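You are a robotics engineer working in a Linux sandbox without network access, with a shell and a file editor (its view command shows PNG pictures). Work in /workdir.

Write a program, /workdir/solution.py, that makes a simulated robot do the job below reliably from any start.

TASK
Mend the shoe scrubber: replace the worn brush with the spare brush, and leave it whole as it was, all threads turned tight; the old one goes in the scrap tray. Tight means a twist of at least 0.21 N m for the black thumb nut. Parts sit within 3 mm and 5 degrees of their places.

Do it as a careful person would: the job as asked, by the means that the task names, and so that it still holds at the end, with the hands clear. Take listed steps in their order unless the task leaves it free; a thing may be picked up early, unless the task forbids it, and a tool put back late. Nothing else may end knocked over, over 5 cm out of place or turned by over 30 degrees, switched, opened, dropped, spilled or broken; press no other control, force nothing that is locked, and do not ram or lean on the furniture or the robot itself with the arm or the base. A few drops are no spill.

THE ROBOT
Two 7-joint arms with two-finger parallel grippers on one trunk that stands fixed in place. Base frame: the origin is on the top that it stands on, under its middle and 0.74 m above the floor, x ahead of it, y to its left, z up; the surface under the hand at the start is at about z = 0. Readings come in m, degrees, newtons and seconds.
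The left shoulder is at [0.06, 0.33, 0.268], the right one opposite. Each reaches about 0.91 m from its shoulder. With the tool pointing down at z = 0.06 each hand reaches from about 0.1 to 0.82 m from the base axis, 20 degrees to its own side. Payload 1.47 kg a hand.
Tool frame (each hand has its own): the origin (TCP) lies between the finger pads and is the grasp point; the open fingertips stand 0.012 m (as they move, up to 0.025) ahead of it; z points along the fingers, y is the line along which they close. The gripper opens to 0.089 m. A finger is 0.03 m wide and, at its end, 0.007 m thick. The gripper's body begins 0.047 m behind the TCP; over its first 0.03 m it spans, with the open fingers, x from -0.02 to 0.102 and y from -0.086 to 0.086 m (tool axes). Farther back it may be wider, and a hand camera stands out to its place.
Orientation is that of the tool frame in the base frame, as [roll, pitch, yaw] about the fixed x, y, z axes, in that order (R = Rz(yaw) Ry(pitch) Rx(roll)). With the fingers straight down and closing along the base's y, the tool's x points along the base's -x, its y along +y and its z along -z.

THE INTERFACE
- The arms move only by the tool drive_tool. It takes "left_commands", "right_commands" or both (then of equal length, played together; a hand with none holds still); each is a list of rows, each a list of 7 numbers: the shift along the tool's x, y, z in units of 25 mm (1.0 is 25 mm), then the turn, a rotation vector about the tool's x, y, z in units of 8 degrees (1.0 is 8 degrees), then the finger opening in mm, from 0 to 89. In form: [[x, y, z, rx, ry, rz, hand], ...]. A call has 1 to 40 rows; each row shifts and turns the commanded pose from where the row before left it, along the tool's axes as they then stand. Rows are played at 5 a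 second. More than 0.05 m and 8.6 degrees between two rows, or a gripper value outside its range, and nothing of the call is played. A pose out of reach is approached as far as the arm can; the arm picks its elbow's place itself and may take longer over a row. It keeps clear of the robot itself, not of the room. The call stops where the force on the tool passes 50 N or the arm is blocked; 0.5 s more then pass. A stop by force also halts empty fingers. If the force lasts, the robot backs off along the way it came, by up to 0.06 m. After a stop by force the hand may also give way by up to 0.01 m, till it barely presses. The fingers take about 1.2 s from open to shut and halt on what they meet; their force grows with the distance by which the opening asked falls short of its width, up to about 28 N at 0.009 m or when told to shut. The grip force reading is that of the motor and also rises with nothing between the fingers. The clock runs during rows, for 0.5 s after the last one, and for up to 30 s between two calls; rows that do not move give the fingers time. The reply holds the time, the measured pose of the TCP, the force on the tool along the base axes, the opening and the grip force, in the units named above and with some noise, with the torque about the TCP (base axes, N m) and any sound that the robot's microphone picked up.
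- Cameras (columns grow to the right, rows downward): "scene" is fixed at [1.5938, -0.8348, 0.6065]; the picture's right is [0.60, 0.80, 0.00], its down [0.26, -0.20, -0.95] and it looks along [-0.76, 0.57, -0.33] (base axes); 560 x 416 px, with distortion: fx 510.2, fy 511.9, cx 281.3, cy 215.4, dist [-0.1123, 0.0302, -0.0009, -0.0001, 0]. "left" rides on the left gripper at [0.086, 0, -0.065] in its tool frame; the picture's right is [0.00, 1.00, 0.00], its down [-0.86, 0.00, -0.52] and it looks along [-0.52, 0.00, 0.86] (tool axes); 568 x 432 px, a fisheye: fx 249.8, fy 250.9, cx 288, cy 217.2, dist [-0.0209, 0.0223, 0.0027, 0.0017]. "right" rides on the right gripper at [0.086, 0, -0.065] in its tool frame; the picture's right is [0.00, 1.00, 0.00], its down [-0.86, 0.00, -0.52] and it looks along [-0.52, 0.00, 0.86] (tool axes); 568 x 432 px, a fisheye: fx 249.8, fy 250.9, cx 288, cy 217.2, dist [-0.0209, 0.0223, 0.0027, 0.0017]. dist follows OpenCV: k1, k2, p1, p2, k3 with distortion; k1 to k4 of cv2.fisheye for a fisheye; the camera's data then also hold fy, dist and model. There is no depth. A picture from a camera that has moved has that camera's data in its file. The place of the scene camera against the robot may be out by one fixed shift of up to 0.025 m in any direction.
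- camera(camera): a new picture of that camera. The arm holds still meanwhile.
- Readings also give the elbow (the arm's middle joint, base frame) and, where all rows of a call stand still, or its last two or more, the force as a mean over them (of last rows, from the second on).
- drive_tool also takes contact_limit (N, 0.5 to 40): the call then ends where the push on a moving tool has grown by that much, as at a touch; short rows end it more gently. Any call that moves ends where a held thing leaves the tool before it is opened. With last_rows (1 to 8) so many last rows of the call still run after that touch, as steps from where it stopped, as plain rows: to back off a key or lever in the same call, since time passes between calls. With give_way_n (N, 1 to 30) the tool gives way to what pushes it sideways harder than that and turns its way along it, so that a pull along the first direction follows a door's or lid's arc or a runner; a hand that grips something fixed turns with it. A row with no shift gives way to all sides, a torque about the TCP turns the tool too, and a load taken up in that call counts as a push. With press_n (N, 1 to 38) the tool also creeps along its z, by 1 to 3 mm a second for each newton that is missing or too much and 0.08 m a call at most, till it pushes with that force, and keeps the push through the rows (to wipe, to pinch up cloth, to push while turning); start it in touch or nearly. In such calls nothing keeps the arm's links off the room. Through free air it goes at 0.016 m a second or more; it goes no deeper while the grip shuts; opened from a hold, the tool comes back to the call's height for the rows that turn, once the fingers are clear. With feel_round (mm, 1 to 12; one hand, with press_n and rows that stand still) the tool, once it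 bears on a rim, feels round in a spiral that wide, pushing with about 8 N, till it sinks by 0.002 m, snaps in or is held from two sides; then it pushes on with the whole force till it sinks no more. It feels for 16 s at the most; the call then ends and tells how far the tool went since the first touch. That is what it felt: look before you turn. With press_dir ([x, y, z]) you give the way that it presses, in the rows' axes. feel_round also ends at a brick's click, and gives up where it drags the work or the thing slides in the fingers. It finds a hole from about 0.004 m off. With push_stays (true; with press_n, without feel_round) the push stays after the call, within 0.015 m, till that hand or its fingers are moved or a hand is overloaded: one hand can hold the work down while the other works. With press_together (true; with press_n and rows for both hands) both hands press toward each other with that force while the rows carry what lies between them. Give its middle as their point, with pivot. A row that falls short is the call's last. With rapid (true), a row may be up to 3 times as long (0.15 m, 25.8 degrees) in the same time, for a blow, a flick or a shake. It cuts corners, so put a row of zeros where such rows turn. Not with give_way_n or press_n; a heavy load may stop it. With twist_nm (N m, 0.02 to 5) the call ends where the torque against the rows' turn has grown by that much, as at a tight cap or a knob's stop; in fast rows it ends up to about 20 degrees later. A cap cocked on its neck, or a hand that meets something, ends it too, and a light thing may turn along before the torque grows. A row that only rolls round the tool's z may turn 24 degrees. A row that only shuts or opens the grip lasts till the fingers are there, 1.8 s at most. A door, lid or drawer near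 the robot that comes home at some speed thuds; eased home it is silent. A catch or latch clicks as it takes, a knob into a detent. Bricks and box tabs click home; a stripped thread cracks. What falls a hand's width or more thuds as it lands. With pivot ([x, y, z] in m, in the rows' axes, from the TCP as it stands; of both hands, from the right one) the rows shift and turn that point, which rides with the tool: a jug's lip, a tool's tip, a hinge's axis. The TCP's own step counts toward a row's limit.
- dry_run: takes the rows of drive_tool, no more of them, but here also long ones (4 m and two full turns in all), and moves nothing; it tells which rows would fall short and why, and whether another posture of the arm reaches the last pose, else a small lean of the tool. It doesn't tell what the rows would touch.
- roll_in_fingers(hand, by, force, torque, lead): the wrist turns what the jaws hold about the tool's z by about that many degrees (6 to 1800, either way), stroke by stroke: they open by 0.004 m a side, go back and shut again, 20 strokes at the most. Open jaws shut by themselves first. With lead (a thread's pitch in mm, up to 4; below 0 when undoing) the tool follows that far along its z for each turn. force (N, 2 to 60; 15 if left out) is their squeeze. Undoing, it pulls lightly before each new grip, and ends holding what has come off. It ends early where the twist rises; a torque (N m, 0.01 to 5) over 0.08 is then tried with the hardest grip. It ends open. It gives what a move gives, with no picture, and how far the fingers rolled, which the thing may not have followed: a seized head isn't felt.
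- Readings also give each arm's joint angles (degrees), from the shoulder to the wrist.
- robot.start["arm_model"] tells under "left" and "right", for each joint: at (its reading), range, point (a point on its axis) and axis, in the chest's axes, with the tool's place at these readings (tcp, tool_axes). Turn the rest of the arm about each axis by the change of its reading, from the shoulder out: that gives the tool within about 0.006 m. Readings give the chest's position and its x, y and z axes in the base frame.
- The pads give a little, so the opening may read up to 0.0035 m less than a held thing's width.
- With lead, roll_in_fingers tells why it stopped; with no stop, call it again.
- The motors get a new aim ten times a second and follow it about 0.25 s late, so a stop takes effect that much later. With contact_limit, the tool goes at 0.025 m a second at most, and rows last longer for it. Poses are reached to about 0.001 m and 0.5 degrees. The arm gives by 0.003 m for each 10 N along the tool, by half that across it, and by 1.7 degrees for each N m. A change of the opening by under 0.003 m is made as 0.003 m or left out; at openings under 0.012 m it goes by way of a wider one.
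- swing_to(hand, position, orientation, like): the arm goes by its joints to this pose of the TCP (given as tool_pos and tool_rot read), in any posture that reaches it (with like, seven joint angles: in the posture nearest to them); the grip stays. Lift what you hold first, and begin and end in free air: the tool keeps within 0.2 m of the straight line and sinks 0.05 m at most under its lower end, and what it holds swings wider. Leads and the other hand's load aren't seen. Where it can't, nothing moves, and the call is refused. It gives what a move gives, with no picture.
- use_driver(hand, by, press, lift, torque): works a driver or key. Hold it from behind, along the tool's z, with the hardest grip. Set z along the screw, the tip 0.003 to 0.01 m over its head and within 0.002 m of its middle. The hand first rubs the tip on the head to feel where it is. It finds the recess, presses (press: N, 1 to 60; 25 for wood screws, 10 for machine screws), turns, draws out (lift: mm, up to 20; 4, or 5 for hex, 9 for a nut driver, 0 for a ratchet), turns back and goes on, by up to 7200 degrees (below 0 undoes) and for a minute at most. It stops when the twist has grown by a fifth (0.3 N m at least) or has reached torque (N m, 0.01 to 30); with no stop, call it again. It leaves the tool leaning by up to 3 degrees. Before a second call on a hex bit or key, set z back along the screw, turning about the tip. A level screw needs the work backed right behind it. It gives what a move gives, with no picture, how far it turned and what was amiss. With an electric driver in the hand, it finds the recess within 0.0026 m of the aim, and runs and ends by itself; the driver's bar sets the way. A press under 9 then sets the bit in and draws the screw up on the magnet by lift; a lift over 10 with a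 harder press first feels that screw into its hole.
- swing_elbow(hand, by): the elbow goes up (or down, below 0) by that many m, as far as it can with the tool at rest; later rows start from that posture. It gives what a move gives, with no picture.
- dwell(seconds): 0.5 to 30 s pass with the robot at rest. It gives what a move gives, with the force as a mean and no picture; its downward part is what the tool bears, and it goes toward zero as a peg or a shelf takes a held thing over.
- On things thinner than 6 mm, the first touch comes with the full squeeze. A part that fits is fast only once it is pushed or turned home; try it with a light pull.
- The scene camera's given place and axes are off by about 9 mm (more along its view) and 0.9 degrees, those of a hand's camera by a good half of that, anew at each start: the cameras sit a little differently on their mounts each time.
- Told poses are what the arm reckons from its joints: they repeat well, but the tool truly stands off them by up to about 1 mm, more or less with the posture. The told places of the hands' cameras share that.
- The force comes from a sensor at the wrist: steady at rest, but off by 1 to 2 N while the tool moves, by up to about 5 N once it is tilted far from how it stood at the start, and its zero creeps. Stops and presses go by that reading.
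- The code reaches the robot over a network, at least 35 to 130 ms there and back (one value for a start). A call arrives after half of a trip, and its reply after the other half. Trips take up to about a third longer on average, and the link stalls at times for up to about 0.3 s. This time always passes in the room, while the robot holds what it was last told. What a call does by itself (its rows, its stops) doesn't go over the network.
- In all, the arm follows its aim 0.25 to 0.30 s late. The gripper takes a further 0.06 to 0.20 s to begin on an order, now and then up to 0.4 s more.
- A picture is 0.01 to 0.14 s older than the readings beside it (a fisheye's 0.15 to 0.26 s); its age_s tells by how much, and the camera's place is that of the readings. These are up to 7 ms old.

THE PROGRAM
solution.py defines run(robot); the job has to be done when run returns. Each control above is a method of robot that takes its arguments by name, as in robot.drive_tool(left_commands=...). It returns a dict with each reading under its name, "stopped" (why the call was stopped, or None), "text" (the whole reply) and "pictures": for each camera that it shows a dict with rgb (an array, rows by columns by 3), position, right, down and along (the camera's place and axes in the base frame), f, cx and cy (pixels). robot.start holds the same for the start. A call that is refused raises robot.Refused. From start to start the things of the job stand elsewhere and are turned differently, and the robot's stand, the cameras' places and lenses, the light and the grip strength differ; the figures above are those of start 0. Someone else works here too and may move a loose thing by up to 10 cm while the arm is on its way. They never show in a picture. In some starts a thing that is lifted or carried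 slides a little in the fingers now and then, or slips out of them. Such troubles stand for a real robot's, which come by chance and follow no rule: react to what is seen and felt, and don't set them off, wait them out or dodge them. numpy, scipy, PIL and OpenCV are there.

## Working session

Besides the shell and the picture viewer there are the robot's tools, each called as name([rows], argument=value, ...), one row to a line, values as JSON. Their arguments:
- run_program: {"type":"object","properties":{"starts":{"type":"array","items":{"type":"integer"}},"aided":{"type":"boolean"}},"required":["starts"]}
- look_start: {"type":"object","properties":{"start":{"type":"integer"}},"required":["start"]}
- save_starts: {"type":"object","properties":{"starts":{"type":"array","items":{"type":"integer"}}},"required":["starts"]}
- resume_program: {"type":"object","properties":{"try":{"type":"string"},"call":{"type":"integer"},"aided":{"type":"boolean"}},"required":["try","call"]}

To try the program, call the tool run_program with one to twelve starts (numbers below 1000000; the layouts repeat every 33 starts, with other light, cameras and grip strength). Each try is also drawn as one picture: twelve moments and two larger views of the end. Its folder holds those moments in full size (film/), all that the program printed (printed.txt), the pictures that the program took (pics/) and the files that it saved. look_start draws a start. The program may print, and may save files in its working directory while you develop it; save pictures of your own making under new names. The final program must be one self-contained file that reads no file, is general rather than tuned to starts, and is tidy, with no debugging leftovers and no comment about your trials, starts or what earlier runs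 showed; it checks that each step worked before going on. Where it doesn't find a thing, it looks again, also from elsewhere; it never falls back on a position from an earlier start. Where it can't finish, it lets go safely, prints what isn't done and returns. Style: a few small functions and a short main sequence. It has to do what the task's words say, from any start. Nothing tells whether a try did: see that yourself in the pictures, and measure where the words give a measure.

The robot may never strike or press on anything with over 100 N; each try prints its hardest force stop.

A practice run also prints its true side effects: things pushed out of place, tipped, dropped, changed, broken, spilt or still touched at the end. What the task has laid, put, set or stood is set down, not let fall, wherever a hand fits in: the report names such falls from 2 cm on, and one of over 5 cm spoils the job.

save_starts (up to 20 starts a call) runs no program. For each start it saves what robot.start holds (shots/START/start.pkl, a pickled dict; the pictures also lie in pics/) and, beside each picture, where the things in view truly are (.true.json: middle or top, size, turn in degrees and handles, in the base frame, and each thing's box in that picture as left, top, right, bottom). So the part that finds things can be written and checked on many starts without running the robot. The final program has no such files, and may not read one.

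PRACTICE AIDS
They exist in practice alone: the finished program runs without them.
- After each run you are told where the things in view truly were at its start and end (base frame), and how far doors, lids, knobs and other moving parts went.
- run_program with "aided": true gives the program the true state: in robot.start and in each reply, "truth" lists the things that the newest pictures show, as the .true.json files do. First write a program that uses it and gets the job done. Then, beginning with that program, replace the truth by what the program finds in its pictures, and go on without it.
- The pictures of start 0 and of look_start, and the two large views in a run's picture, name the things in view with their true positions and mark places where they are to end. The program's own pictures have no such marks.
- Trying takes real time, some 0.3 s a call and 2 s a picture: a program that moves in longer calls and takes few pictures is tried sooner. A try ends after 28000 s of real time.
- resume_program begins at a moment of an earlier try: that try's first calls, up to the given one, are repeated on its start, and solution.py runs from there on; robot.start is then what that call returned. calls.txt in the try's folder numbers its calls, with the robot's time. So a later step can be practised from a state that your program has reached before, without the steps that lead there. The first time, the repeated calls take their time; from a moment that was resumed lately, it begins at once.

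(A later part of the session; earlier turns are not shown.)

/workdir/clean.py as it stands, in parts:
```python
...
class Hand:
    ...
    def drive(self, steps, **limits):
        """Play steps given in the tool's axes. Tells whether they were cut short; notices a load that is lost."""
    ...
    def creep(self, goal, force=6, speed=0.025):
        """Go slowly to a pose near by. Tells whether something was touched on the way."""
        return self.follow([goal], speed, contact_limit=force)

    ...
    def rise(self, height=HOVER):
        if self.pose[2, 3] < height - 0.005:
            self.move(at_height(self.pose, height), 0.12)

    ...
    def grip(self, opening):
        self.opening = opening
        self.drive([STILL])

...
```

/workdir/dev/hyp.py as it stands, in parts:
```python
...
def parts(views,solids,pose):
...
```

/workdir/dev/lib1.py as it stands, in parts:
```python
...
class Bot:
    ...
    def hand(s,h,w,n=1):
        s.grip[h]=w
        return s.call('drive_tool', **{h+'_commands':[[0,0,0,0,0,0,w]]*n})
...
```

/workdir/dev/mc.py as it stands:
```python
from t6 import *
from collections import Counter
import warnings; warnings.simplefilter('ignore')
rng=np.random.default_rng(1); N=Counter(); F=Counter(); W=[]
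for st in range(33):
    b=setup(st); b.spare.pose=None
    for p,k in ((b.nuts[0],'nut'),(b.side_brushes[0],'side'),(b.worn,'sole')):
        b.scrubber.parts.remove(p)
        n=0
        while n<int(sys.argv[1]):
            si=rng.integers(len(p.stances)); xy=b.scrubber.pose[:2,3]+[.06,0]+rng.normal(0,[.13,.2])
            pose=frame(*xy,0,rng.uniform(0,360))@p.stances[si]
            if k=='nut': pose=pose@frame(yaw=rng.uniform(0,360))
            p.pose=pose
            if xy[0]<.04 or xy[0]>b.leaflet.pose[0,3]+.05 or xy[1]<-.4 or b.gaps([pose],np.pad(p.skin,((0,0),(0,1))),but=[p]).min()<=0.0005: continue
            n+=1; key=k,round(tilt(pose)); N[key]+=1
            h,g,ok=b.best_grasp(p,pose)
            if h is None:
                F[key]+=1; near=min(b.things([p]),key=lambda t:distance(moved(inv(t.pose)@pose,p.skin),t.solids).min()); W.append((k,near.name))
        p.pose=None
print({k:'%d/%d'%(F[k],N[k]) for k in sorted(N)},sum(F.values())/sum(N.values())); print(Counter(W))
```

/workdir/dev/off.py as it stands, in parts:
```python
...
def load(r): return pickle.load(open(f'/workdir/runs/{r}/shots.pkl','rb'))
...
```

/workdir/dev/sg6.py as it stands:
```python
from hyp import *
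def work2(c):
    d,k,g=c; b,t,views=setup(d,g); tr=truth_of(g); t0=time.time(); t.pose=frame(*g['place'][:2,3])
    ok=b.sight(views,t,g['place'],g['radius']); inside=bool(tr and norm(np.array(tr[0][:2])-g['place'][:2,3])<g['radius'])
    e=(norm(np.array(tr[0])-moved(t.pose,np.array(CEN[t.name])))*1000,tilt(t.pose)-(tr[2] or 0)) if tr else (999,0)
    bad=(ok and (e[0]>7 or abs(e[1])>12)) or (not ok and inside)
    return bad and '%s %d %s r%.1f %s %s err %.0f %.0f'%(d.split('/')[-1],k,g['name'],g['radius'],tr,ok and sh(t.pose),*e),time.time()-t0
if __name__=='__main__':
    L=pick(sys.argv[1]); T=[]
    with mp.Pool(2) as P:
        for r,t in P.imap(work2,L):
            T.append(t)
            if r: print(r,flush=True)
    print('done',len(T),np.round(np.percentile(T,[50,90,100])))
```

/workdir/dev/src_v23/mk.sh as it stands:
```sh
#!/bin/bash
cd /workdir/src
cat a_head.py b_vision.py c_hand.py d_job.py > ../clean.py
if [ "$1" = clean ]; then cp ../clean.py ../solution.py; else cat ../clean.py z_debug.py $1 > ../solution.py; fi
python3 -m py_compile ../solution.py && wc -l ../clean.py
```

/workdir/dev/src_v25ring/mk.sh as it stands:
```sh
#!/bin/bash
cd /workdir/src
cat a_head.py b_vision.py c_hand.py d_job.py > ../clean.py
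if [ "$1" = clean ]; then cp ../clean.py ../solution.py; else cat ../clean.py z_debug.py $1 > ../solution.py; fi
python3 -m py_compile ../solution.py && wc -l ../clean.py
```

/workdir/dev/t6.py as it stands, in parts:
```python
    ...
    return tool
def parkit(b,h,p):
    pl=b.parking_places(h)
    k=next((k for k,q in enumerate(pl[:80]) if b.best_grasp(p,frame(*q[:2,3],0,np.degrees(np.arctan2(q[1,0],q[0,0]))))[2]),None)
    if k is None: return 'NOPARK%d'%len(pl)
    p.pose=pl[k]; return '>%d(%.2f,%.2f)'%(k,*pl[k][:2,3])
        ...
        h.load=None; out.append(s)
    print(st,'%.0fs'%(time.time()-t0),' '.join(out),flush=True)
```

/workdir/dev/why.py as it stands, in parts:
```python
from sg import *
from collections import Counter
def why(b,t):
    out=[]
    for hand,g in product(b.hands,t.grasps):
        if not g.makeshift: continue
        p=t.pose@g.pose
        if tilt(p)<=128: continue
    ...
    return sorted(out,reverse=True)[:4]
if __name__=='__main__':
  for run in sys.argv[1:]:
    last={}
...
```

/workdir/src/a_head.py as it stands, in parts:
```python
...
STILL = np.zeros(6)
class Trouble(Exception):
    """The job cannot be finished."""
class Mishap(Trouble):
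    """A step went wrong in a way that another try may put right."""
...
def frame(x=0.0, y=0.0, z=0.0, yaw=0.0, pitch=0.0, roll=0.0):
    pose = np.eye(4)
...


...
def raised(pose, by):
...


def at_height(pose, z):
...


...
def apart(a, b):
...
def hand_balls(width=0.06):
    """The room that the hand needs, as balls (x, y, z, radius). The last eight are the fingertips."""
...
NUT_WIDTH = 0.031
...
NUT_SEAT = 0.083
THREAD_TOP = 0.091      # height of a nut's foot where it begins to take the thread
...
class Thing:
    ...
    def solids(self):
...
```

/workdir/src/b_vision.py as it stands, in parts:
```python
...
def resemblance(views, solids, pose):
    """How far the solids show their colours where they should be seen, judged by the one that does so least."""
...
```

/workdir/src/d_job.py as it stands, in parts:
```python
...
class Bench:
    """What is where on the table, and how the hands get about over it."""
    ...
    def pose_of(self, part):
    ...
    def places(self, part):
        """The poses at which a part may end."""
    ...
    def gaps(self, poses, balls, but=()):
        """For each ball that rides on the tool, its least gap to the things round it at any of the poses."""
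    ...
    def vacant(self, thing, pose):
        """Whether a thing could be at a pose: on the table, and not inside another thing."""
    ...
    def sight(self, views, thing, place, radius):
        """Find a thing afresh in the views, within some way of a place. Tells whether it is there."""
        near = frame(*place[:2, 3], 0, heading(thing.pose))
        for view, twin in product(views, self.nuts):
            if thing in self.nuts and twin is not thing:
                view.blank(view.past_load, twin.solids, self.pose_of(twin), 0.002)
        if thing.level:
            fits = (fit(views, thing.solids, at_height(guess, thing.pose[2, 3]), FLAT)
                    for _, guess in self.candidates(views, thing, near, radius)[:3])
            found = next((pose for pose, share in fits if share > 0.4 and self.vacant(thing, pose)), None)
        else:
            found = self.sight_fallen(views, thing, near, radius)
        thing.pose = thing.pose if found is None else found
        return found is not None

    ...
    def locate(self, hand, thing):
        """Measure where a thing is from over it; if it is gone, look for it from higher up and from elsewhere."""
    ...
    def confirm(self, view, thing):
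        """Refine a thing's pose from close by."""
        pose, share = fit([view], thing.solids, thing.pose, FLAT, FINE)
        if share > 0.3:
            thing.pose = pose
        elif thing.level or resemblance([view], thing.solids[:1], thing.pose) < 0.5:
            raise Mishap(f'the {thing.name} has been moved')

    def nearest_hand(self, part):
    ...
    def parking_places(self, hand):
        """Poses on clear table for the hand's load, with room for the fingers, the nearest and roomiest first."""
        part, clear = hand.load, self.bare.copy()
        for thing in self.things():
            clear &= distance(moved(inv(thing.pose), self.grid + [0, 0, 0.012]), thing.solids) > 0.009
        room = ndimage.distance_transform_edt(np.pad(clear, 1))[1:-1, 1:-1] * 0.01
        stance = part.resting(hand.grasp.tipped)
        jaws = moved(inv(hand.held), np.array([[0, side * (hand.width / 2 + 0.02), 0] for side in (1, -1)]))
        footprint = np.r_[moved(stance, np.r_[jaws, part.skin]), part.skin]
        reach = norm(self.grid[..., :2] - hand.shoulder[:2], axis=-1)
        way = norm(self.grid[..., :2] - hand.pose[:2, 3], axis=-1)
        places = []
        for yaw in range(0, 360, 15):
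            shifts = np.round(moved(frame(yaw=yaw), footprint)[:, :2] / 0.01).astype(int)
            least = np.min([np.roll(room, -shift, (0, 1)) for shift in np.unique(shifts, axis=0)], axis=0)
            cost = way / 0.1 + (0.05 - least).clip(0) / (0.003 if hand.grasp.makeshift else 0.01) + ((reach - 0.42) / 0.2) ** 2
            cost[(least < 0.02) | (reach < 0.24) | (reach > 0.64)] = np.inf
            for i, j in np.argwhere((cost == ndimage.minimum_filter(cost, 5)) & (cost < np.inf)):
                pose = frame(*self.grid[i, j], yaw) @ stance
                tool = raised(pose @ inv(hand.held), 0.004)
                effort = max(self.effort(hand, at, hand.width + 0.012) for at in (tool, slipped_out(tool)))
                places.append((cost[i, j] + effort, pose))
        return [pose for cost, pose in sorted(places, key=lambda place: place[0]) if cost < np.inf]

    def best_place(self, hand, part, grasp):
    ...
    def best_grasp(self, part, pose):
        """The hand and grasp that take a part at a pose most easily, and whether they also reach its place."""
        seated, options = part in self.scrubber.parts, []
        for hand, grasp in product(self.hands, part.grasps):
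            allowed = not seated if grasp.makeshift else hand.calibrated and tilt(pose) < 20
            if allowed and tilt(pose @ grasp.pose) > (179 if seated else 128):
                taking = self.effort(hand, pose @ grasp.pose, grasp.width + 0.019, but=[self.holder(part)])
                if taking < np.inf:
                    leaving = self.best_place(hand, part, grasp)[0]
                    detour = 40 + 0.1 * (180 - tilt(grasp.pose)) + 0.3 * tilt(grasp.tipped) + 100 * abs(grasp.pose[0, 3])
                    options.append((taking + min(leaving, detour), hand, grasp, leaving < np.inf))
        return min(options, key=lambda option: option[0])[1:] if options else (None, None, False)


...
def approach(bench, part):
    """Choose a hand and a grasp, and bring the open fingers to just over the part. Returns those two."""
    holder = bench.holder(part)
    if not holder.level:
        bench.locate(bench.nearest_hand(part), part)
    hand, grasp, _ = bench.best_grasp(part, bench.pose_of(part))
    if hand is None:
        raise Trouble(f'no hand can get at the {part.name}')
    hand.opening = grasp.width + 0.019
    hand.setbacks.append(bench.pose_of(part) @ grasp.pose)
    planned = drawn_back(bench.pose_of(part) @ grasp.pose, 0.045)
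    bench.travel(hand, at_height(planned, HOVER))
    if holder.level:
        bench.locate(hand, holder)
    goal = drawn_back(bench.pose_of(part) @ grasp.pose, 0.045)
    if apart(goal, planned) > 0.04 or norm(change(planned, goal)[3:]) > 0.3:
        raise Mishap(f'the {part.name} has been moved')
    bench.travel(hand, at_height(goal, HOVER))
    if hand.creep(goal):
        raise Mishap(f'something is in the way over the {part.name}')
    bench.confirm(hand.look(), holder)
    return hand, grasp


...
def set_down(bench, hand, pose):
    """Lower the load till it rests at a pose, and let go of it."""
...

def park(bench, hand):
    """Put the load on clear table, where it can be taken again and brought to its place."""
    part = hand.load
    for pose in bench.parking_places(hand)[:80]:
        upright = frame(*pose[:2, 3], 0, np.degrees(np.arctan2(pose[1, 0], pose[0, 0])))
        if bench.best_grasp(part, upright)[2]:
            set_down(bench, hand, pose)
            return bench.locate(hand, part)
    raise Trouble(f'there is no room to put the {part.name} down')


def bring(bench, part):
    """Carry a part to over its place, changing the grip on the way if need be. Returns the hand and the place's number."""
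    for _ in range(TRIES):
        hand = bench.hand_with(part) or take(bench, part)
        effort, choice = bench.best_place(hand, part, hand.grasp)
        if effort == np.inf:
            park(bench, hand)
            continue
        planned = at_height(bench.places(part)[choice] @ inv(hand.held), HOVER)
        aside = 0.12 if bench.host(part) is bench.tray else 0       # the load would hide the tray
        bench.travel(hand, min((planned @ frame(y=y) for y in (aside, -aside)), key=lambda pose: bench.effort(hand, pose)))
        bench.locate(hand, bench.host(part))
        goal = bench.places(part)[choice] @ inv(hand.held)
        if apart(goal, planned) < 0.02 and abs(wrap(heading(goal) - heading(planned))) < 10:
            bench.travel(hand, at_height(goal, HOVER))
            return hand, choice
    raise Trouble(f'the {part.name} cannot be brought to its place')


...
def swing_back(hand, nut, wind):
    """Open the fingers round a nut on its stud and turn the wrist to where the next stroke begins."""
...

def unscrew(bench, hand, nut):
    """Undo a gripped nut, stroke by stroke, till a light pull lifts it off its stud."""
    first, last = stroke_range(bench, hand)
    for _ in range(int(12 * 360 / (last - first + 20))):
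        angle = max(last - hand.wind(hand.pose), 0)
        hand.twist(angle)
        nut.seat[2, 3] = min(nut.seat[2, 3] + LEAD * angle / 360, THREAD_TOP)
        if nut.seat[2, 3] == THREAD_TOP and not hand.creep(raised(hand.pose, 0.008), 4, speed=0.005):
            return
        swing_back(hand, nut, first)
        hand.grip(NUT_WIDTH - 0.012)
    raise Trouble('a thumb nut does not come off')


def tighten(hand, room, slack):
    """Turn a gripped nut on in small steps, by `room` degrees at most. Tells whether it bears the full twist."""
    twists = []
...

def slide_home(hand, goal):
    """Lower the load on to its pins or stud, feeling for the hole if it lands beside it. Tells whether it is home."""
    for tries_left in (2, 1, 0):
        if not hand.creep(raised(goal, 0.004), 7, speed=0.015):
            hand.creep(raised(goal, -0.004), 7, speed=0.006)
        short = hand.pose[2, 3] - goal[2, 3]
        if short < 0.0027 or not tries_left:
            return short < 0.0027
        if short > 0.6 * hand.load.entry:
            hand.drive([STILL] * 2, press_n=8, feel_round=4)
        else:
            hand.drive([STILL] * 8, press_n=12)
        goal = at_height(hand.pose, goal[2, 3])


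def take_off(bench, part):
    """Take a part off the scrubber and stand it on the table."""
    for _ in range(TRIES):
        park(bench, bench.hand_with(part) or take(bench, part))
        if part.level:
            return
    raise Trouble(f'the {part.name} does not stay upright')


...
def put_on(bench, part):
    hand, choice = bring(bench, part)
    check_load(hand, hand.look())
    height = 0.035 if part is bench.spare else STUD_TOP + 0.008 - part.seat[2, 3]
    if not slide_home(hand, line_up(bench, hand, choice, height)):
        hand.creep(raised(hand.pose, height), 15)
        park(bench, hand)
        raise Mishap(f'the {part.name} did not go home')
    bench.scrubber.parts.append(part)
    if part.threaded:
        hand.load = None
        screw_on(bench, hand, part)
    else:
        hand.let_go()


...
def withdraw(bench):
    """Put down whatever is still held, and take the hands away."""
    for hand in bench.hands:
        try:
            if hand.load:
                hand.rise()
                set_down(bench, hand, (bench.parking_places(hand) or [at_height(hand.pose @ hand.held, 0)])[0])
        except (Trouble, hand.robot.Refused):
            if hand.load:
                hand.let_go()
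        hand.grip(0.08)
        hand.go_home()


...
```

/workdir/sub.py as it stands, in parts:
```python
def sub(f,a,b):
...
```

```bash
cd /workdir/src; PYTHONPATH=.. python3 - <<'E'
from sub import *
J='d_job.py'
sub(J,'''            found = next((pose for pose, share in fits if share > 0.4 and self.vacant(thing, pose)), None)
''','''            least = 0.6 if isinstance(thing, Part) else 0.4
            found = next((pose for pose, share in fits if share > least and self.vacant(thing, pose)), None)
''')
sub(J,'''        elif thing.level or resemblance([view], thing.solids[:1], thing.pose) < 0.5:
            raise Mishap''','''        elif thing.level or resemblance([view], thing.solids[:1], thing.pose) < 0.5:
            thing.level = not isinstance(thing, Part)
            raise Mishap''')
sub(J,'''        """Poses on clear table for the hand's load, with room for the fingers, the nearest and roomiest first."""''',
      '''        """Poses on clear table for the hand's load, each after its cost, the nearest and roomiest first."""''')
sub(J,'''        return [pose for cost, pose in sorted(places, key=lambda place: place[0]) if cost < np.inf]
''','''        return sorted((place for place in places if place[0] < np.inf), key=lambda place: place[0])
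''')
sub(J,'''        """The hand and grasp that take a part at a pose most easily, and whether they also reach its place."""
        seated, options = part in self.scrubber.parts, []
''','''        """The easiest way to take a part at a pose: its effort, the hand, the grasp, and whether it reaches the part's place."""
        seated, options = part in self.scrubber.parts, [(np.inf, None, None, False)]
''')
sub(J,'''        return min(options, key=lambda option: option[0])[1:] if options else (None, None, False)
''','''        return min(options, key=lambda option: option[0])
''')
sub(J,'''    hand, grasp, _ = bench.best_grasp(part, bench.pose_of(part))
''','''    _, hand, grasp, _ = bench.best_grasp(part, bench.pose_of(part))
''')
s=open(J).read(); a=s.index('def park('); b=s.index('def bring(')
s=s[:a]+'''def park(bench, hand):
    """Put the load on clear table, where it is easily taken again and brought to its place."""
    part, least, best = hand.load, np.inf, None
    for cost, pose in bench.parking_places(hand)[:80]:
        if cost > least - 4:
            break
        upright = frame(*pose[:2, 3], 0, np.degrees(np.arctan2(pose[1, 0], pose[0, 0])))
        effort, _, _, reaches = bench.best_grasp(part, upright)
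        if reaches and cost + effort < least:
            least, best = cost + effort, pose
    if best is None:
        raise Trouble(f'there is no room to put the {part.name} down')
    set_down(bench, hand, best)
    bench.locate(hand, part)


'''+s[b:]
open(J,'w').write(s)
sub(J,'''                set_down(bench, hand, (bench.parking_places(hand) or [at_height(hand.pose @ hand.held, 0)])[0])
''','''                places = [pose for _, pose in bench.parking_places(hand)] + [at_height(hand.pose @ hand.held, 0)]
                set_down(bench, hand, places[0])
''')
sub(J,'''def unscrew(bench, hand, nut):''','''def regrip(bench, hand, nut):
    """Shut the fingers on a nut that should be on its stud."""
    hand.grip(NUT_WIDTH - 0.012)
    if abs(hand.width - NUT_WIDTH) > 0.004:
        hand.grip(NUT_WIDTH + 0.019)
        bench.scrubber.parts.remove(nut)
        nut.pose, nut.level, nut.seat[2, 3] = frame(*hand.pose[:2, 3]), False, THREAD_TOP
        raise Mishap('a thumb nut has come off its stud')


def unscrew(bench, hand, nut):''')
sub(J,'''        swing_back(hand, nut, first)
        hand.grip(NUT_WIDTH - 0.012)
    raise Trouble('a thumb nut does not come off')''','''        swing_back(hand, nut, first)
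        regrip(bench, hand, nut)
    raise Trouble('a thumb nut does not come off')''')
sub(J,'''        hand.grip(NUT_WIDTH - 0.012)
        if met and tighten(hand, first - last, slack):
            nut.seat[2, 3] = NUT_SEAT
            hand.grip(NUT_WIDTH + 0.014)
            return hand.rise()
    raise Trouble('a thumb nut does not get tight')''','''        regrip(bench, hand, nut)
        if met and tighten(hand, first - last, slack):
            nut.seat[2, 3] = NUT_SEAT
            hand.grip(NUT_WIDTH + 0.014)
            return hand.rise()
    hand.grip(NUT_WIDTH + 0.014)
    raise Mishap('a thumb nut does not get tight')''')
s=open(J).read(); a=s.index('def slide_home('); b=s.index('def take_off(')
s=s[:a]+'''def slide_home(hand, seat):
    """Lower the load on to its pins or stud, feeling for the hole if it lands beside it. Tells whether it is home."""
    goal = seat
    for tries_left in (2, 1, 0):
        if not hand.creep(raised(goal, 0.004), 7, speed=0.015):
            hand.creep(raised(goal, -0.004), 7, speed=0.006)
        short = hand.pose[2, 3] - goal[2, 3]
        if short < 0.0027 or not tries_left:
            return short < 0.0027
        if short > 0.6 * hand.load.entry:
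            hand.drive([STILL] * 2, press_n=8, feel_round=4)
        else:
            hand.drive([STILL] * 8, press_n=12)
        goal = at_height(hand.pose, goal[2, 3])
        if apart(goal, seat) > 0.006:
            return False


'''+s[b:]
open(J,'w').write(s)
sub(J,'''        hand.creep(raised(hand.pose, height), 15)
        park(bench, hand)
        raise Mishap''','''        hand.creep(raised(hand.pose, height + 0.01), 15)
        park(bench, hand)
        part.level = False
        raise Mishap''')
E
grep -n "feel_round\|slide_home" ../runs/0[12]*/log.txt | grep "since the first touch" | sed -E 's/ \[.*(went since)/ \1/' | cut -c1-210 | head -20; grep -n "best_grasp\|parking_places" *.py ../dev/t6.py ../dev/mc.py ../dev/why.py | grep -v d_job | cut -c1-140
```

```text
../runs/015_start101/log.txt:324:  #220 t464 l slide_home<put_on<persist n2 went since the first touch: [-0.0016, 0.0004, -0.002]
../runs/015_start102/log.txt:387:  #253 t522 l slide_home<put_on<persist n2 went since the first touch: [-0.0017, 0.0018, -0.0734] | stopped in row 2 (left hand): it sank and bears again, or is held from two si
../runs/015_start103/log.txt:338:  #231 t475 l slide_home<put_on<persist n2 went since the first touch: [-0.0013, 0.0013, -0.0019] | stops so far: 1, the hardest at 50 N | stopped in row 2 (left hand): the forc
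../runs/015_start109/log.txt:364:  #245 t495 l slide_home<put_on<persist n2 went since the first touch: [-0.0012, 0.0026, -0.075] | stopped in row 2 (left hand): it sank and bears again, or is held from two sid
../runs/015_start109/log.txt:414:  #274 t553 r slide_home<put_on<persist n2 went since the first touch: [-0.0016, 0.0001, 0.0] | stopped in row 2 (right hand): it sank and bears again, or is held from two sides
../runs/015_start109/log.txt:544:  #367 t730 r slide_home<put_on<persist n2 went since the first touch: [-0.0018, -0.0002, -0.0057] | stopped in row 2 (right hand): it sank and bears again, or is held from two 
../runs/015_start111/log.txt:329:  #222 t475 l slide_home<put_on<persist n2 went since the first touch: [-0.0003, 0.0009, -0.0003] | stopped in row 2 (left hand): it sank and bears again, or is held from two si
../runs/015_start111/log.txt:355:  #234 t510 l slide_home<put_on<persist n2 went since the first touch: [-0.0019, -0.0019, 0.0]
../runs/015_start111/log.txt:386:  #248 t532 l slide_home<put_on<persist n2 went since the first touch: [0.0003, 0.0015, 0.0002] | stopped in row 2 (left hand): it sank and bears again, or is held from two side
../runs/015_start111/log.txt:417:  #262 t560 l slide_home<put_on<persist n2 went since the first touch: [0.0011, 0.002, 0.0002] | stops so far: 1, the hardest at 50 N | stopped in row 2 (left hand): the force o
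../runs/015_start111/log.txt:447:  #275 t580 l slide_home<put_on<persist n2 went since the first touch: [-0.0001, 0.0012, -0.0059] | stops so far: 2, the hardest at 50 N | stopped in row 2 (left hand): the forc
../runs/015_start118/log.txt:329:  #225 t456 l slide_home<put_on<persist n2 went since the first touch: [0.0013, 0.0012, -0.0004] | stopped in row 2 (left hand): it sank and bears again, or is held from two sid
../runs/015_start118/log.txt:404:  #262 t515 l slide_home<put_on<persist n2 went since the first touch: [0.0025, 0.0027, -0.0749] | stopped in row 2 (left hand): it sank and bears again, or is held from two sid
../runs/015_start118/log.txt:440:  #283 t553 l slide_home<put_on<persist n2 went since the first touch: [0.0021, 0.0002, -0.0746] | stopped in row 2 (left hand): it sank and bears again, or is held from two sid
../runs/015_start41/log.txt:385:  #261 t528 r slide_home<put_on<persist n2 went since the first touch: [-0.0006, -0.0004, -0.0019]
../runs/015_start41/log.txt:407:  #272 t561 r slide_home<put_on<persist n2 went since the first touch: [-0.0014, -0.0012, -0.0009]
../runs/015_start62/log.txt:344:  #231 t491 l slide_home<put_on<persist n2 went since the first touch: [0.001, 0.0003, -0.0047] | stopped in row 2 (left hand): it sank and bears again, or is held from two sides
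../runs/015_start62/log.txt:408:  #263 t552 l slide_home<put_on<persist n2 went since the first touch: [0.0, 0.0013, -0.0004] | stopped in row 2 (left hand): it sank and bears again, or is held from two sides; 
../runs/018_start105/log.txt:412:  #281 t561 l slide_home<put_on<persist n2 went since the first touch: [0.0, 0.0, 0.0] | stopped in row 2 (left hand): it sank and bears again, or is held from two sides; the co
../runs/018_start108/log.txt:456:  #318 t632 r slide_home<put_on<persist n2 went since the first touch: [-0.0018, -0.0028, -0.0749] | stopped in row 2 (right hand): it sank and bears again, or is held from two 
p11.py:14:                a=hand.pose; b=bench.parking_places(hand)[0]@inv(hand.held) if seated else bench.places(part)[0]@inv(hand.held)
p12.py:14:                a=hand.pose; b=bench.parking_places(hand)[0]@inv(hand.held) if seated else bench.places(part)[0]@inv(hand.held)
../dev/t6.py:18:    pl=b.parking_places(h)
../dev/t6.py:19:    k=next((k for k,q in enumerate(pl[:80]) if b.best_grasp(p,frame(*q[:2,3],0,np.degrees(np.arctan2(q[1,0],q[0,0]))))[2]),N
../dev/t6.py:26:        h,g,ok=b.best_grasp(p,b.pose_of(p))
../dev/mc.py:17:            h,g,ok=b.best_grasp(p,pose)
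../dev/why.py:20:        h,gr,ok=b.best_grasp(t,t.pose)
```

```bash
cd /workdir/src; sed -i 's/bench.parking_places(hand)\[0\]@/bench.parking_places(hand)[0][1]@/' p11.py p12.py; cd ../dev; sed -i 's/h,g,ok=b.best_grasp/_,h,g,ok=b.best_grasp/; s/h,gr,ok=b.best_grasp/_,h,gr,ok=b.best_grasp/' t6.py mc.py why.py
python3 - <<'E'
s=open('t6.py').read(); a=s.index('def parkit'); b=s.index("if __name__")
s=s[:a]+'''def set_down(b,h,pose): h.load.pose=pose
Bench.locate=lambda *a:None
def parkit(b,h,p):
    try: park(b,h)
    except Trouble: return 'NOPARK'
    h.load=None
    return '>(%.2f,%.2f)%.0f'%(*p.pose[:2,3],b.best_grasp(p,p.pose)[0])
'''+s[b:]
s=s.replace("    print(st,","    b.scrubber.parts.append(b.spare); b.worn.pose=None\n    for p in b.side_brushes+b.nuts:\n        e,h,g,ok=b.best_grasp(p,p.pose); out.append('%.0f/%.0f'%(e,1000*b.gaps([p.pose@g.pose],hand_balls(g.width+.019),[p]).min())); b.scrubber.parts.append(p)\n    print(st,")
open('t6.py','w').write(s)
E
cd ../src; ./mk.sh; cd ../dev; OMP_NUM_THREADS=1 timeout 560 python3 t6.py "range(33)" | cut -c1-190
```

```text
1312 ../clean.py
0 5s r1.5>(0.46,-0.03)2 r0.0>(0.43,-0.29)0 r1.6>(0.32,-0.10)2 r0.4>(0.23,-0.13)1 r0.4>(0.53,0.06)11 r2.5>0.4 2/46 1/88 2/42 0/40
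1 4s l0.0>(0.30,-0.07)1 l0.6>(0.48,0.51)1 l0.2>(0.27,0.47)1 l0.5>(0.57,0.55)2 l0.5>1.1 l0.6>0.5 1/105 2/56 1/24 1/32
2 4s l0.4>(0.20,0.02)1 l0.1>(0.47,0.43)0 l0.4>(0.24,0.55)1 l0.2>(0.55,0.51)1 l0.7>0.8 l0.0>0.7 1/162 1/71 1/30 0/34
3 4s l0.0>(0.29,-0.08)0 l0.9>(0.41,0.32)1 l0.3>(0.27,0.52)1 l0.9>(0.50,0.50)1 l0.5>1.2 l0.1>0.5 1/142 1/22 0/31 1/37
4 3s r0.3>(0.46,-0.15)1 l0.7>(0.46,0.44)1 r0.5>(0.58,-0.23)1 l0.8>(0.32,0.59)1 r0.8>0.8 l0.8>0.3 1/58 1/112 1/21 1/37
5 4s r0.2>(0.39,-0.15)0 l0.7>(0.37,0.14)1 r0.2>(0.46,0.01)1 l1.1>(0.54,0.38)1 r0.5>0.5 l0.2>0.3 1/24 1/34 0/29 1/42
6 4s l0.2>(0.26,-0.02)1 l1.4>(0.40,0.34)2 l0.5>(0.20,0.53)1 l1.3>(0.60,0.58)2 l1.1>0.8 l0.1>1.1 1/123 2/63 1/40 2/40
7 4s l0.1>(0.34,0.00)0 l0.8>(0.43,0.48)1 l0.3>(0.21,-0.05)1 l0.8>(0.57,0.58)1 l0.7>0.9 l0.2>0.7 1/54 1/36 0/43 1/32
8 5s r1.0>(0.42,0.01)1 r0.0>(0.40,-0.29)0 r1.2>(0.31,-0.15)2 r0.3>(0.64,-0.32)1 r0.2>(0.53,0.09)12 r1.8>0.2 2/48 1/44 1/39 0/31
9 4s r0.4>(0.30,-0.21)1 l0.1>(0.39,0.17)1 r0.8>(0.62,-0.25)1 l0.1>(0.52,0.44)1 r0.4>0.6 l0.7>0.4 1/51 1/96 1/33 1/34
10 3s r0.3>(0.40,-0.04)0 l1.0>(0.40,0.05)1 r0.9>(0.23,-0.16)2 l1.0>(0.52,0.35)1 r2.0>0.7 l0.6>0.6 2/39 1/97 0/31 1/28
11 3s r0.1>(0.44,-0.23)1 l1.0>(0.45,0.35)1 r0.2>(0.60,-0.28)1 l1.1>(0.49,0.49)1 r1.2>1.2 l1.1>0.3 1/23 1/68 1/23 1/23
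12 3s r0.5>(0.38,0.00)1 l1.4>(0.37,0.18)2 l0.8>(0.50,0.49)1 l1.4>(0.23,0.50)2 l0.7>1.6 l0.4>0.7 1/40 2/131 1/35 2/36
13 4s r0.5>(0.36,-0.11)1 l0.4>(0.37,0.18)1 r0.9>(0.41,0.02)2 l0.3>(0.35,0.56)0 r0.6>0.8 l0.1>0.4 2/22 0/248 1/42 1/41
14 3s r0.3>(0.32,-0.15)1 l0.9>(0.36,0.14)1 r0.3>(0.43,0.01)1 l1.2>(0.34,0.52)1 r0.9>0.5 l0.1>0.3 1/22 1/199 1/28 1/39
15 4s l0.2>(0.25,-0.09)1 l0.8>(0.30,0.32)2 l0.3>(0.56,0.45)1 l0.8>(0.25,0.58)1 l0.6>1.7 l0.5>0.6 1/30 1/181 1/29 2/38
16 4s r0.7>(0.39,-0.02)1 l0.9>(0.36,0.28)1 l0.7>(0.54,0.45)1 l0.8>(0.20,0.57)1 l0.7>1.5 l1.0>0.7 1/34 1/153 1/36 1/27
17 3s r0.5>(0.37,-0.11)1 l0.2>(0.42,0.13)0 r0.8>(0.42,-0.07)3 l0.2>(0.51,0.37)1 r0.5>0.9 l0.4>0.5 3/15 1/100 1/39 0/36
18 4s r0.2>(0.42,0.00)0 l0.8>(0.43,0.19)1 l0.5>(0.46,0.44)1 l0.8>(0.28,0.54)1 l0.5>1.3 l0.2>0.5 1/118 1/185 0/30 1/26
19 4s r0.7>(0.36,-0.04)1 l1.2>(0.38,0.06)1 l1.0>(0.31,-0.16)2 l1.2>(0.34,0.51)1 r2.8>0.6 l0.6>0.8 2/48 1/209 1/38 1/42
20 3s r0.5>(0.36,-0.06)0 l0.9>(0.36,0.11)1 r0.7>(0.46,-0.01)1 l1.0>(0.55,0.35)2 r1.2>0.7 l0.3>0.4 1/22 2/93 0/37 1/39
21 4s l0.0>(0.42,-0.05)0 l0.9>(0.43,0.25)1 r0.1>(0.19,-0.09)1 l1.0>(0.31,0.56)1 r1.2>0.4 l0.1>0.3 1/62 1/221 0/33 1/37
22 3s r0.5>(0.36,-0.09)1 l0.8>(0.38,0.07)1 r0.7>(0.30,-0.25)2 l0.8>(0.33,0.52)1 r1.0>0.6 l0.4>0.4 2/55 1/192 1/42 1/35
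23 4s l0.4>(0.40,0.03)0 l1.6>(0.38,0.20)2 l0.6>(0.29,-0.06)2 l1.5>(0.25,0.55)2 l0.8>1.7 l0.3>0.8 2/29 2/181 0/37 2/45
24 4s l0.3>(0.39,0.03)0 l1.3>(0.40,0.21)1 l0.5>(0.34,-0.07)1 l1.3>(0.22,0.54)2 l0.9>2.3 l0.5>0.9 1/21 2/148 0/38 1/29
25 3s r0.5>(0.39,-0.09)1 l0.5>(0.41,0.11)1 r0.7>(0.58,-0.28)1 l0.6>(0.29,0.25)1 r0.4>0.8 l0.3>0.4 1/22 1/39 1/38 1/26
26 4s r0.3>(0.39,-0.11)0 l0.9>(0.39,0.13)1 r0.4>(0.29,-0.21)1 l1.0>(0.29,0.49)2 r1.1>0.3 l0.4>0.3 1/63 2/170 0/35 1/35
27 4s r0.2>(0.32,-0.17)1 l0.7>(0.39,0.12)1 r0.2>(0.63,-0.28)1 l1.0>(0.34,0.53)1 r0.5>0.5 l0.7>0.2 1/41 1/204 1/40 1/39
28 3s l0.1>(0.43,0.08)0 l1.3>(0.43,0.18)1 l0.4>(0.32,0.51)1 l1.3>(0.56,0.47)2 l0.8>0.9 l0.3>0.8 1/180 2/88 0/27 1/36
29 3s r0.8>(0.34,-0.08)1 l1.5>(0.36,0.13)2 l1.0>(0.47,0.41)1 l1.4>(0.33,0.57)2 l0.8>2.1 l2.2>0.8 1/34 2/194 1/25 2/26
30 3s r0.2>(0.43,-0.14)0 l0.6>(0.50,0.45)1 l0.4>(0.35,0.55)1 l0.6>(0.56,0.52)2 r1.4>1.0 l0.5>0.5 1/99 2/50 0/25 1/29
31 3s r0.5>(0.37,-0.06)1 l1.3>(0.38,0.18)1 l0.8>(0.40,0.03)1 l1.3>(0.31,0.57)1 r2.9>0.4 l0.6>0.7 1/48 1/222 1/36 1/37
32 4s l0.0>(0.41,-0.02)0 l1.2>(0.36,0.27)2 r0.2>(0.21,-0.07)1 l1.5>(0.27,0.54)2 l0.4>1.4 l0.3>0.4 1/52 2/183 0/27 2/29
```

```bash
cd /workdir/dev; sed -i 's/L=pick(sys.argv\[1\]); T=\[\]/L=[c for c in pick(sys.argv[1]) if c[2]["truth"] and (len(sys.argv)<3 or sys.argv[2] in c[2]["name"])]; T=[]/' sg6.py; OMP_NUM_THREADS=1 nohup python3 sg6.py "0[012][0-46-9]*" side > sg6_C.log 2>&1 &
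cd /workdir/dev; for i in $(seq 57); do grep -q done sg6_C.log && break; sleep 10; done; cut -c1-150 sg6_C.log
```

```text
016_start2 11 side brush r0.3 ([0.668, 0.349, 0.032], -81.0, 97) (340 222 57|-78 -16 135) err 377 -19
016_start2 13 side brush r0.3 ([0.668, 0.349, 0.032], -81.0, 97) False err 303 -97
017_start10 29 side brush r0.3 ([0.281, 0.369, 0.031], -57.0, 171) False err 166 -171
021_start11 56 side brush r0.2 ([0.288, -0.107, 0.031], 92.0, 171) False err 162 -171
021_start12 28 side brush r0.2 ([0.225, 0.082, 0.089], -84.0, 80) False err 76 -80
021_start12 30 side brush r0.2 ([0.225, 0.082, 0.089], -84.0, 80) False err 71 -80
023_start13 47 side brush r0.3 ([0.402, -0.041, 0.032], -69.0, 64) (413 -69 49|85 -2 -160) err 3 21
023_start14 25 side brush r0.1 ([0.449, -0.04, 0.031], -8.0, 95) False err 44 -95
023_start14 30 side brush r0.1 ([0.449, -0.04, 0.031], -8.0, 95) False err 43 -95
```

```bash
cd /workdir/dev; for i in $(seq 50); do grep -q done sg6_C.log && break; sleep 10; done; tail -n +10 sg6_C.log | cut -c1-150;  python3 w2.py 023_start14 0 .449 -.04 3 | cut -c1-200 | awk '!/rank/{n=0} n++<2' | tail -12 
```

```text
done 93 [ 5. 36. 38.]
27 last 91 r 0.3 [(0.79, '(480 -50 17|-95 0 80)', np.True_), (0.53, '(200 45 17|-95 0 20)', np.True_), (0.53, '(450 -45 17|-95 0 -100)', np.False_)]
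   rank 0 0.79 (480 -46 13|-93 1 82) share 0.86 res 0.92 foot 0.9 True {'wood': (61, 61), 'steel': (0, 103), 'moss': (153, 166)}
29 last 97 r 0.3 [(0.64, '(480 -45 17|-95 0 80)', np.True_), (0.49, '(180 125 17|-95 0 -160)', np.False_), (0.47, '(450 -45 17|-95 0 -96)', np.False_)]
   rank 0 0.64 (484 -43 17|-99 -1 83) share 0.73 res 0.95 foot 1.9 True {'wood': (37, 39), 'steel': (0, 48), 'moss': (159, 164)}
30 last 100 r 0.05 [(0.72, '(480 -45 17|-95 0 84)', np.True_)]
   rank 0 0.72 (466 -43 15|-73 1 82) share 0.51 res 0.95 foot 8.5 True {'wood': (42, 42), 'steel': (0, 105), 'moss': (180, 189)}
31 last 103 r 0.3 [(0.67, '(480 -50 17|-95 0 76)', np.True_), (0.36, '(295 45 17|-95 0 -72)', np.True_), (0.36, '(820 -400 17|-95 0 -92)', np.True_)]
   rank 0 0.67 (475 -44 2|-86 2 81) share 0.58 res 0.72 foot 5.8 True {'wood': (45, 62), 'steel': (14, 182), 'moss': (152, 156)}
32 last 106 r 0.05 [(0.69, '(478 -46 17|-95 0 80)', np.True_), (0.4, '(448 -41 17|-95 0 -100)', np.False_), (0.16, '(533 -71 17|-95 0 -172)', np.False_)]
   rank 0 0.69 (468 -41 18|-73 -3 81) share 0.48 res 0.92 foot 9.7 True {'wood': (42, 42), 'steel': (0, 126), 'moss': (174, 189)}
33 last 109 r 0.2 [(0.7, '(481 -40 17|-95 0 84)', np.True_), (0.38, '(446 -50 17|-95 0 -96)', np.False_), (0.37, '(331 70 17|-95 0 108)', np.True_)]
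   rank 0 0.70 (481 -45 14|-95 -0 81) share 0.67 res 1.00 foot 0.6 True {'wood': (63, 63), 'steel': (21, 147), 'moss': (188, 189)}
```

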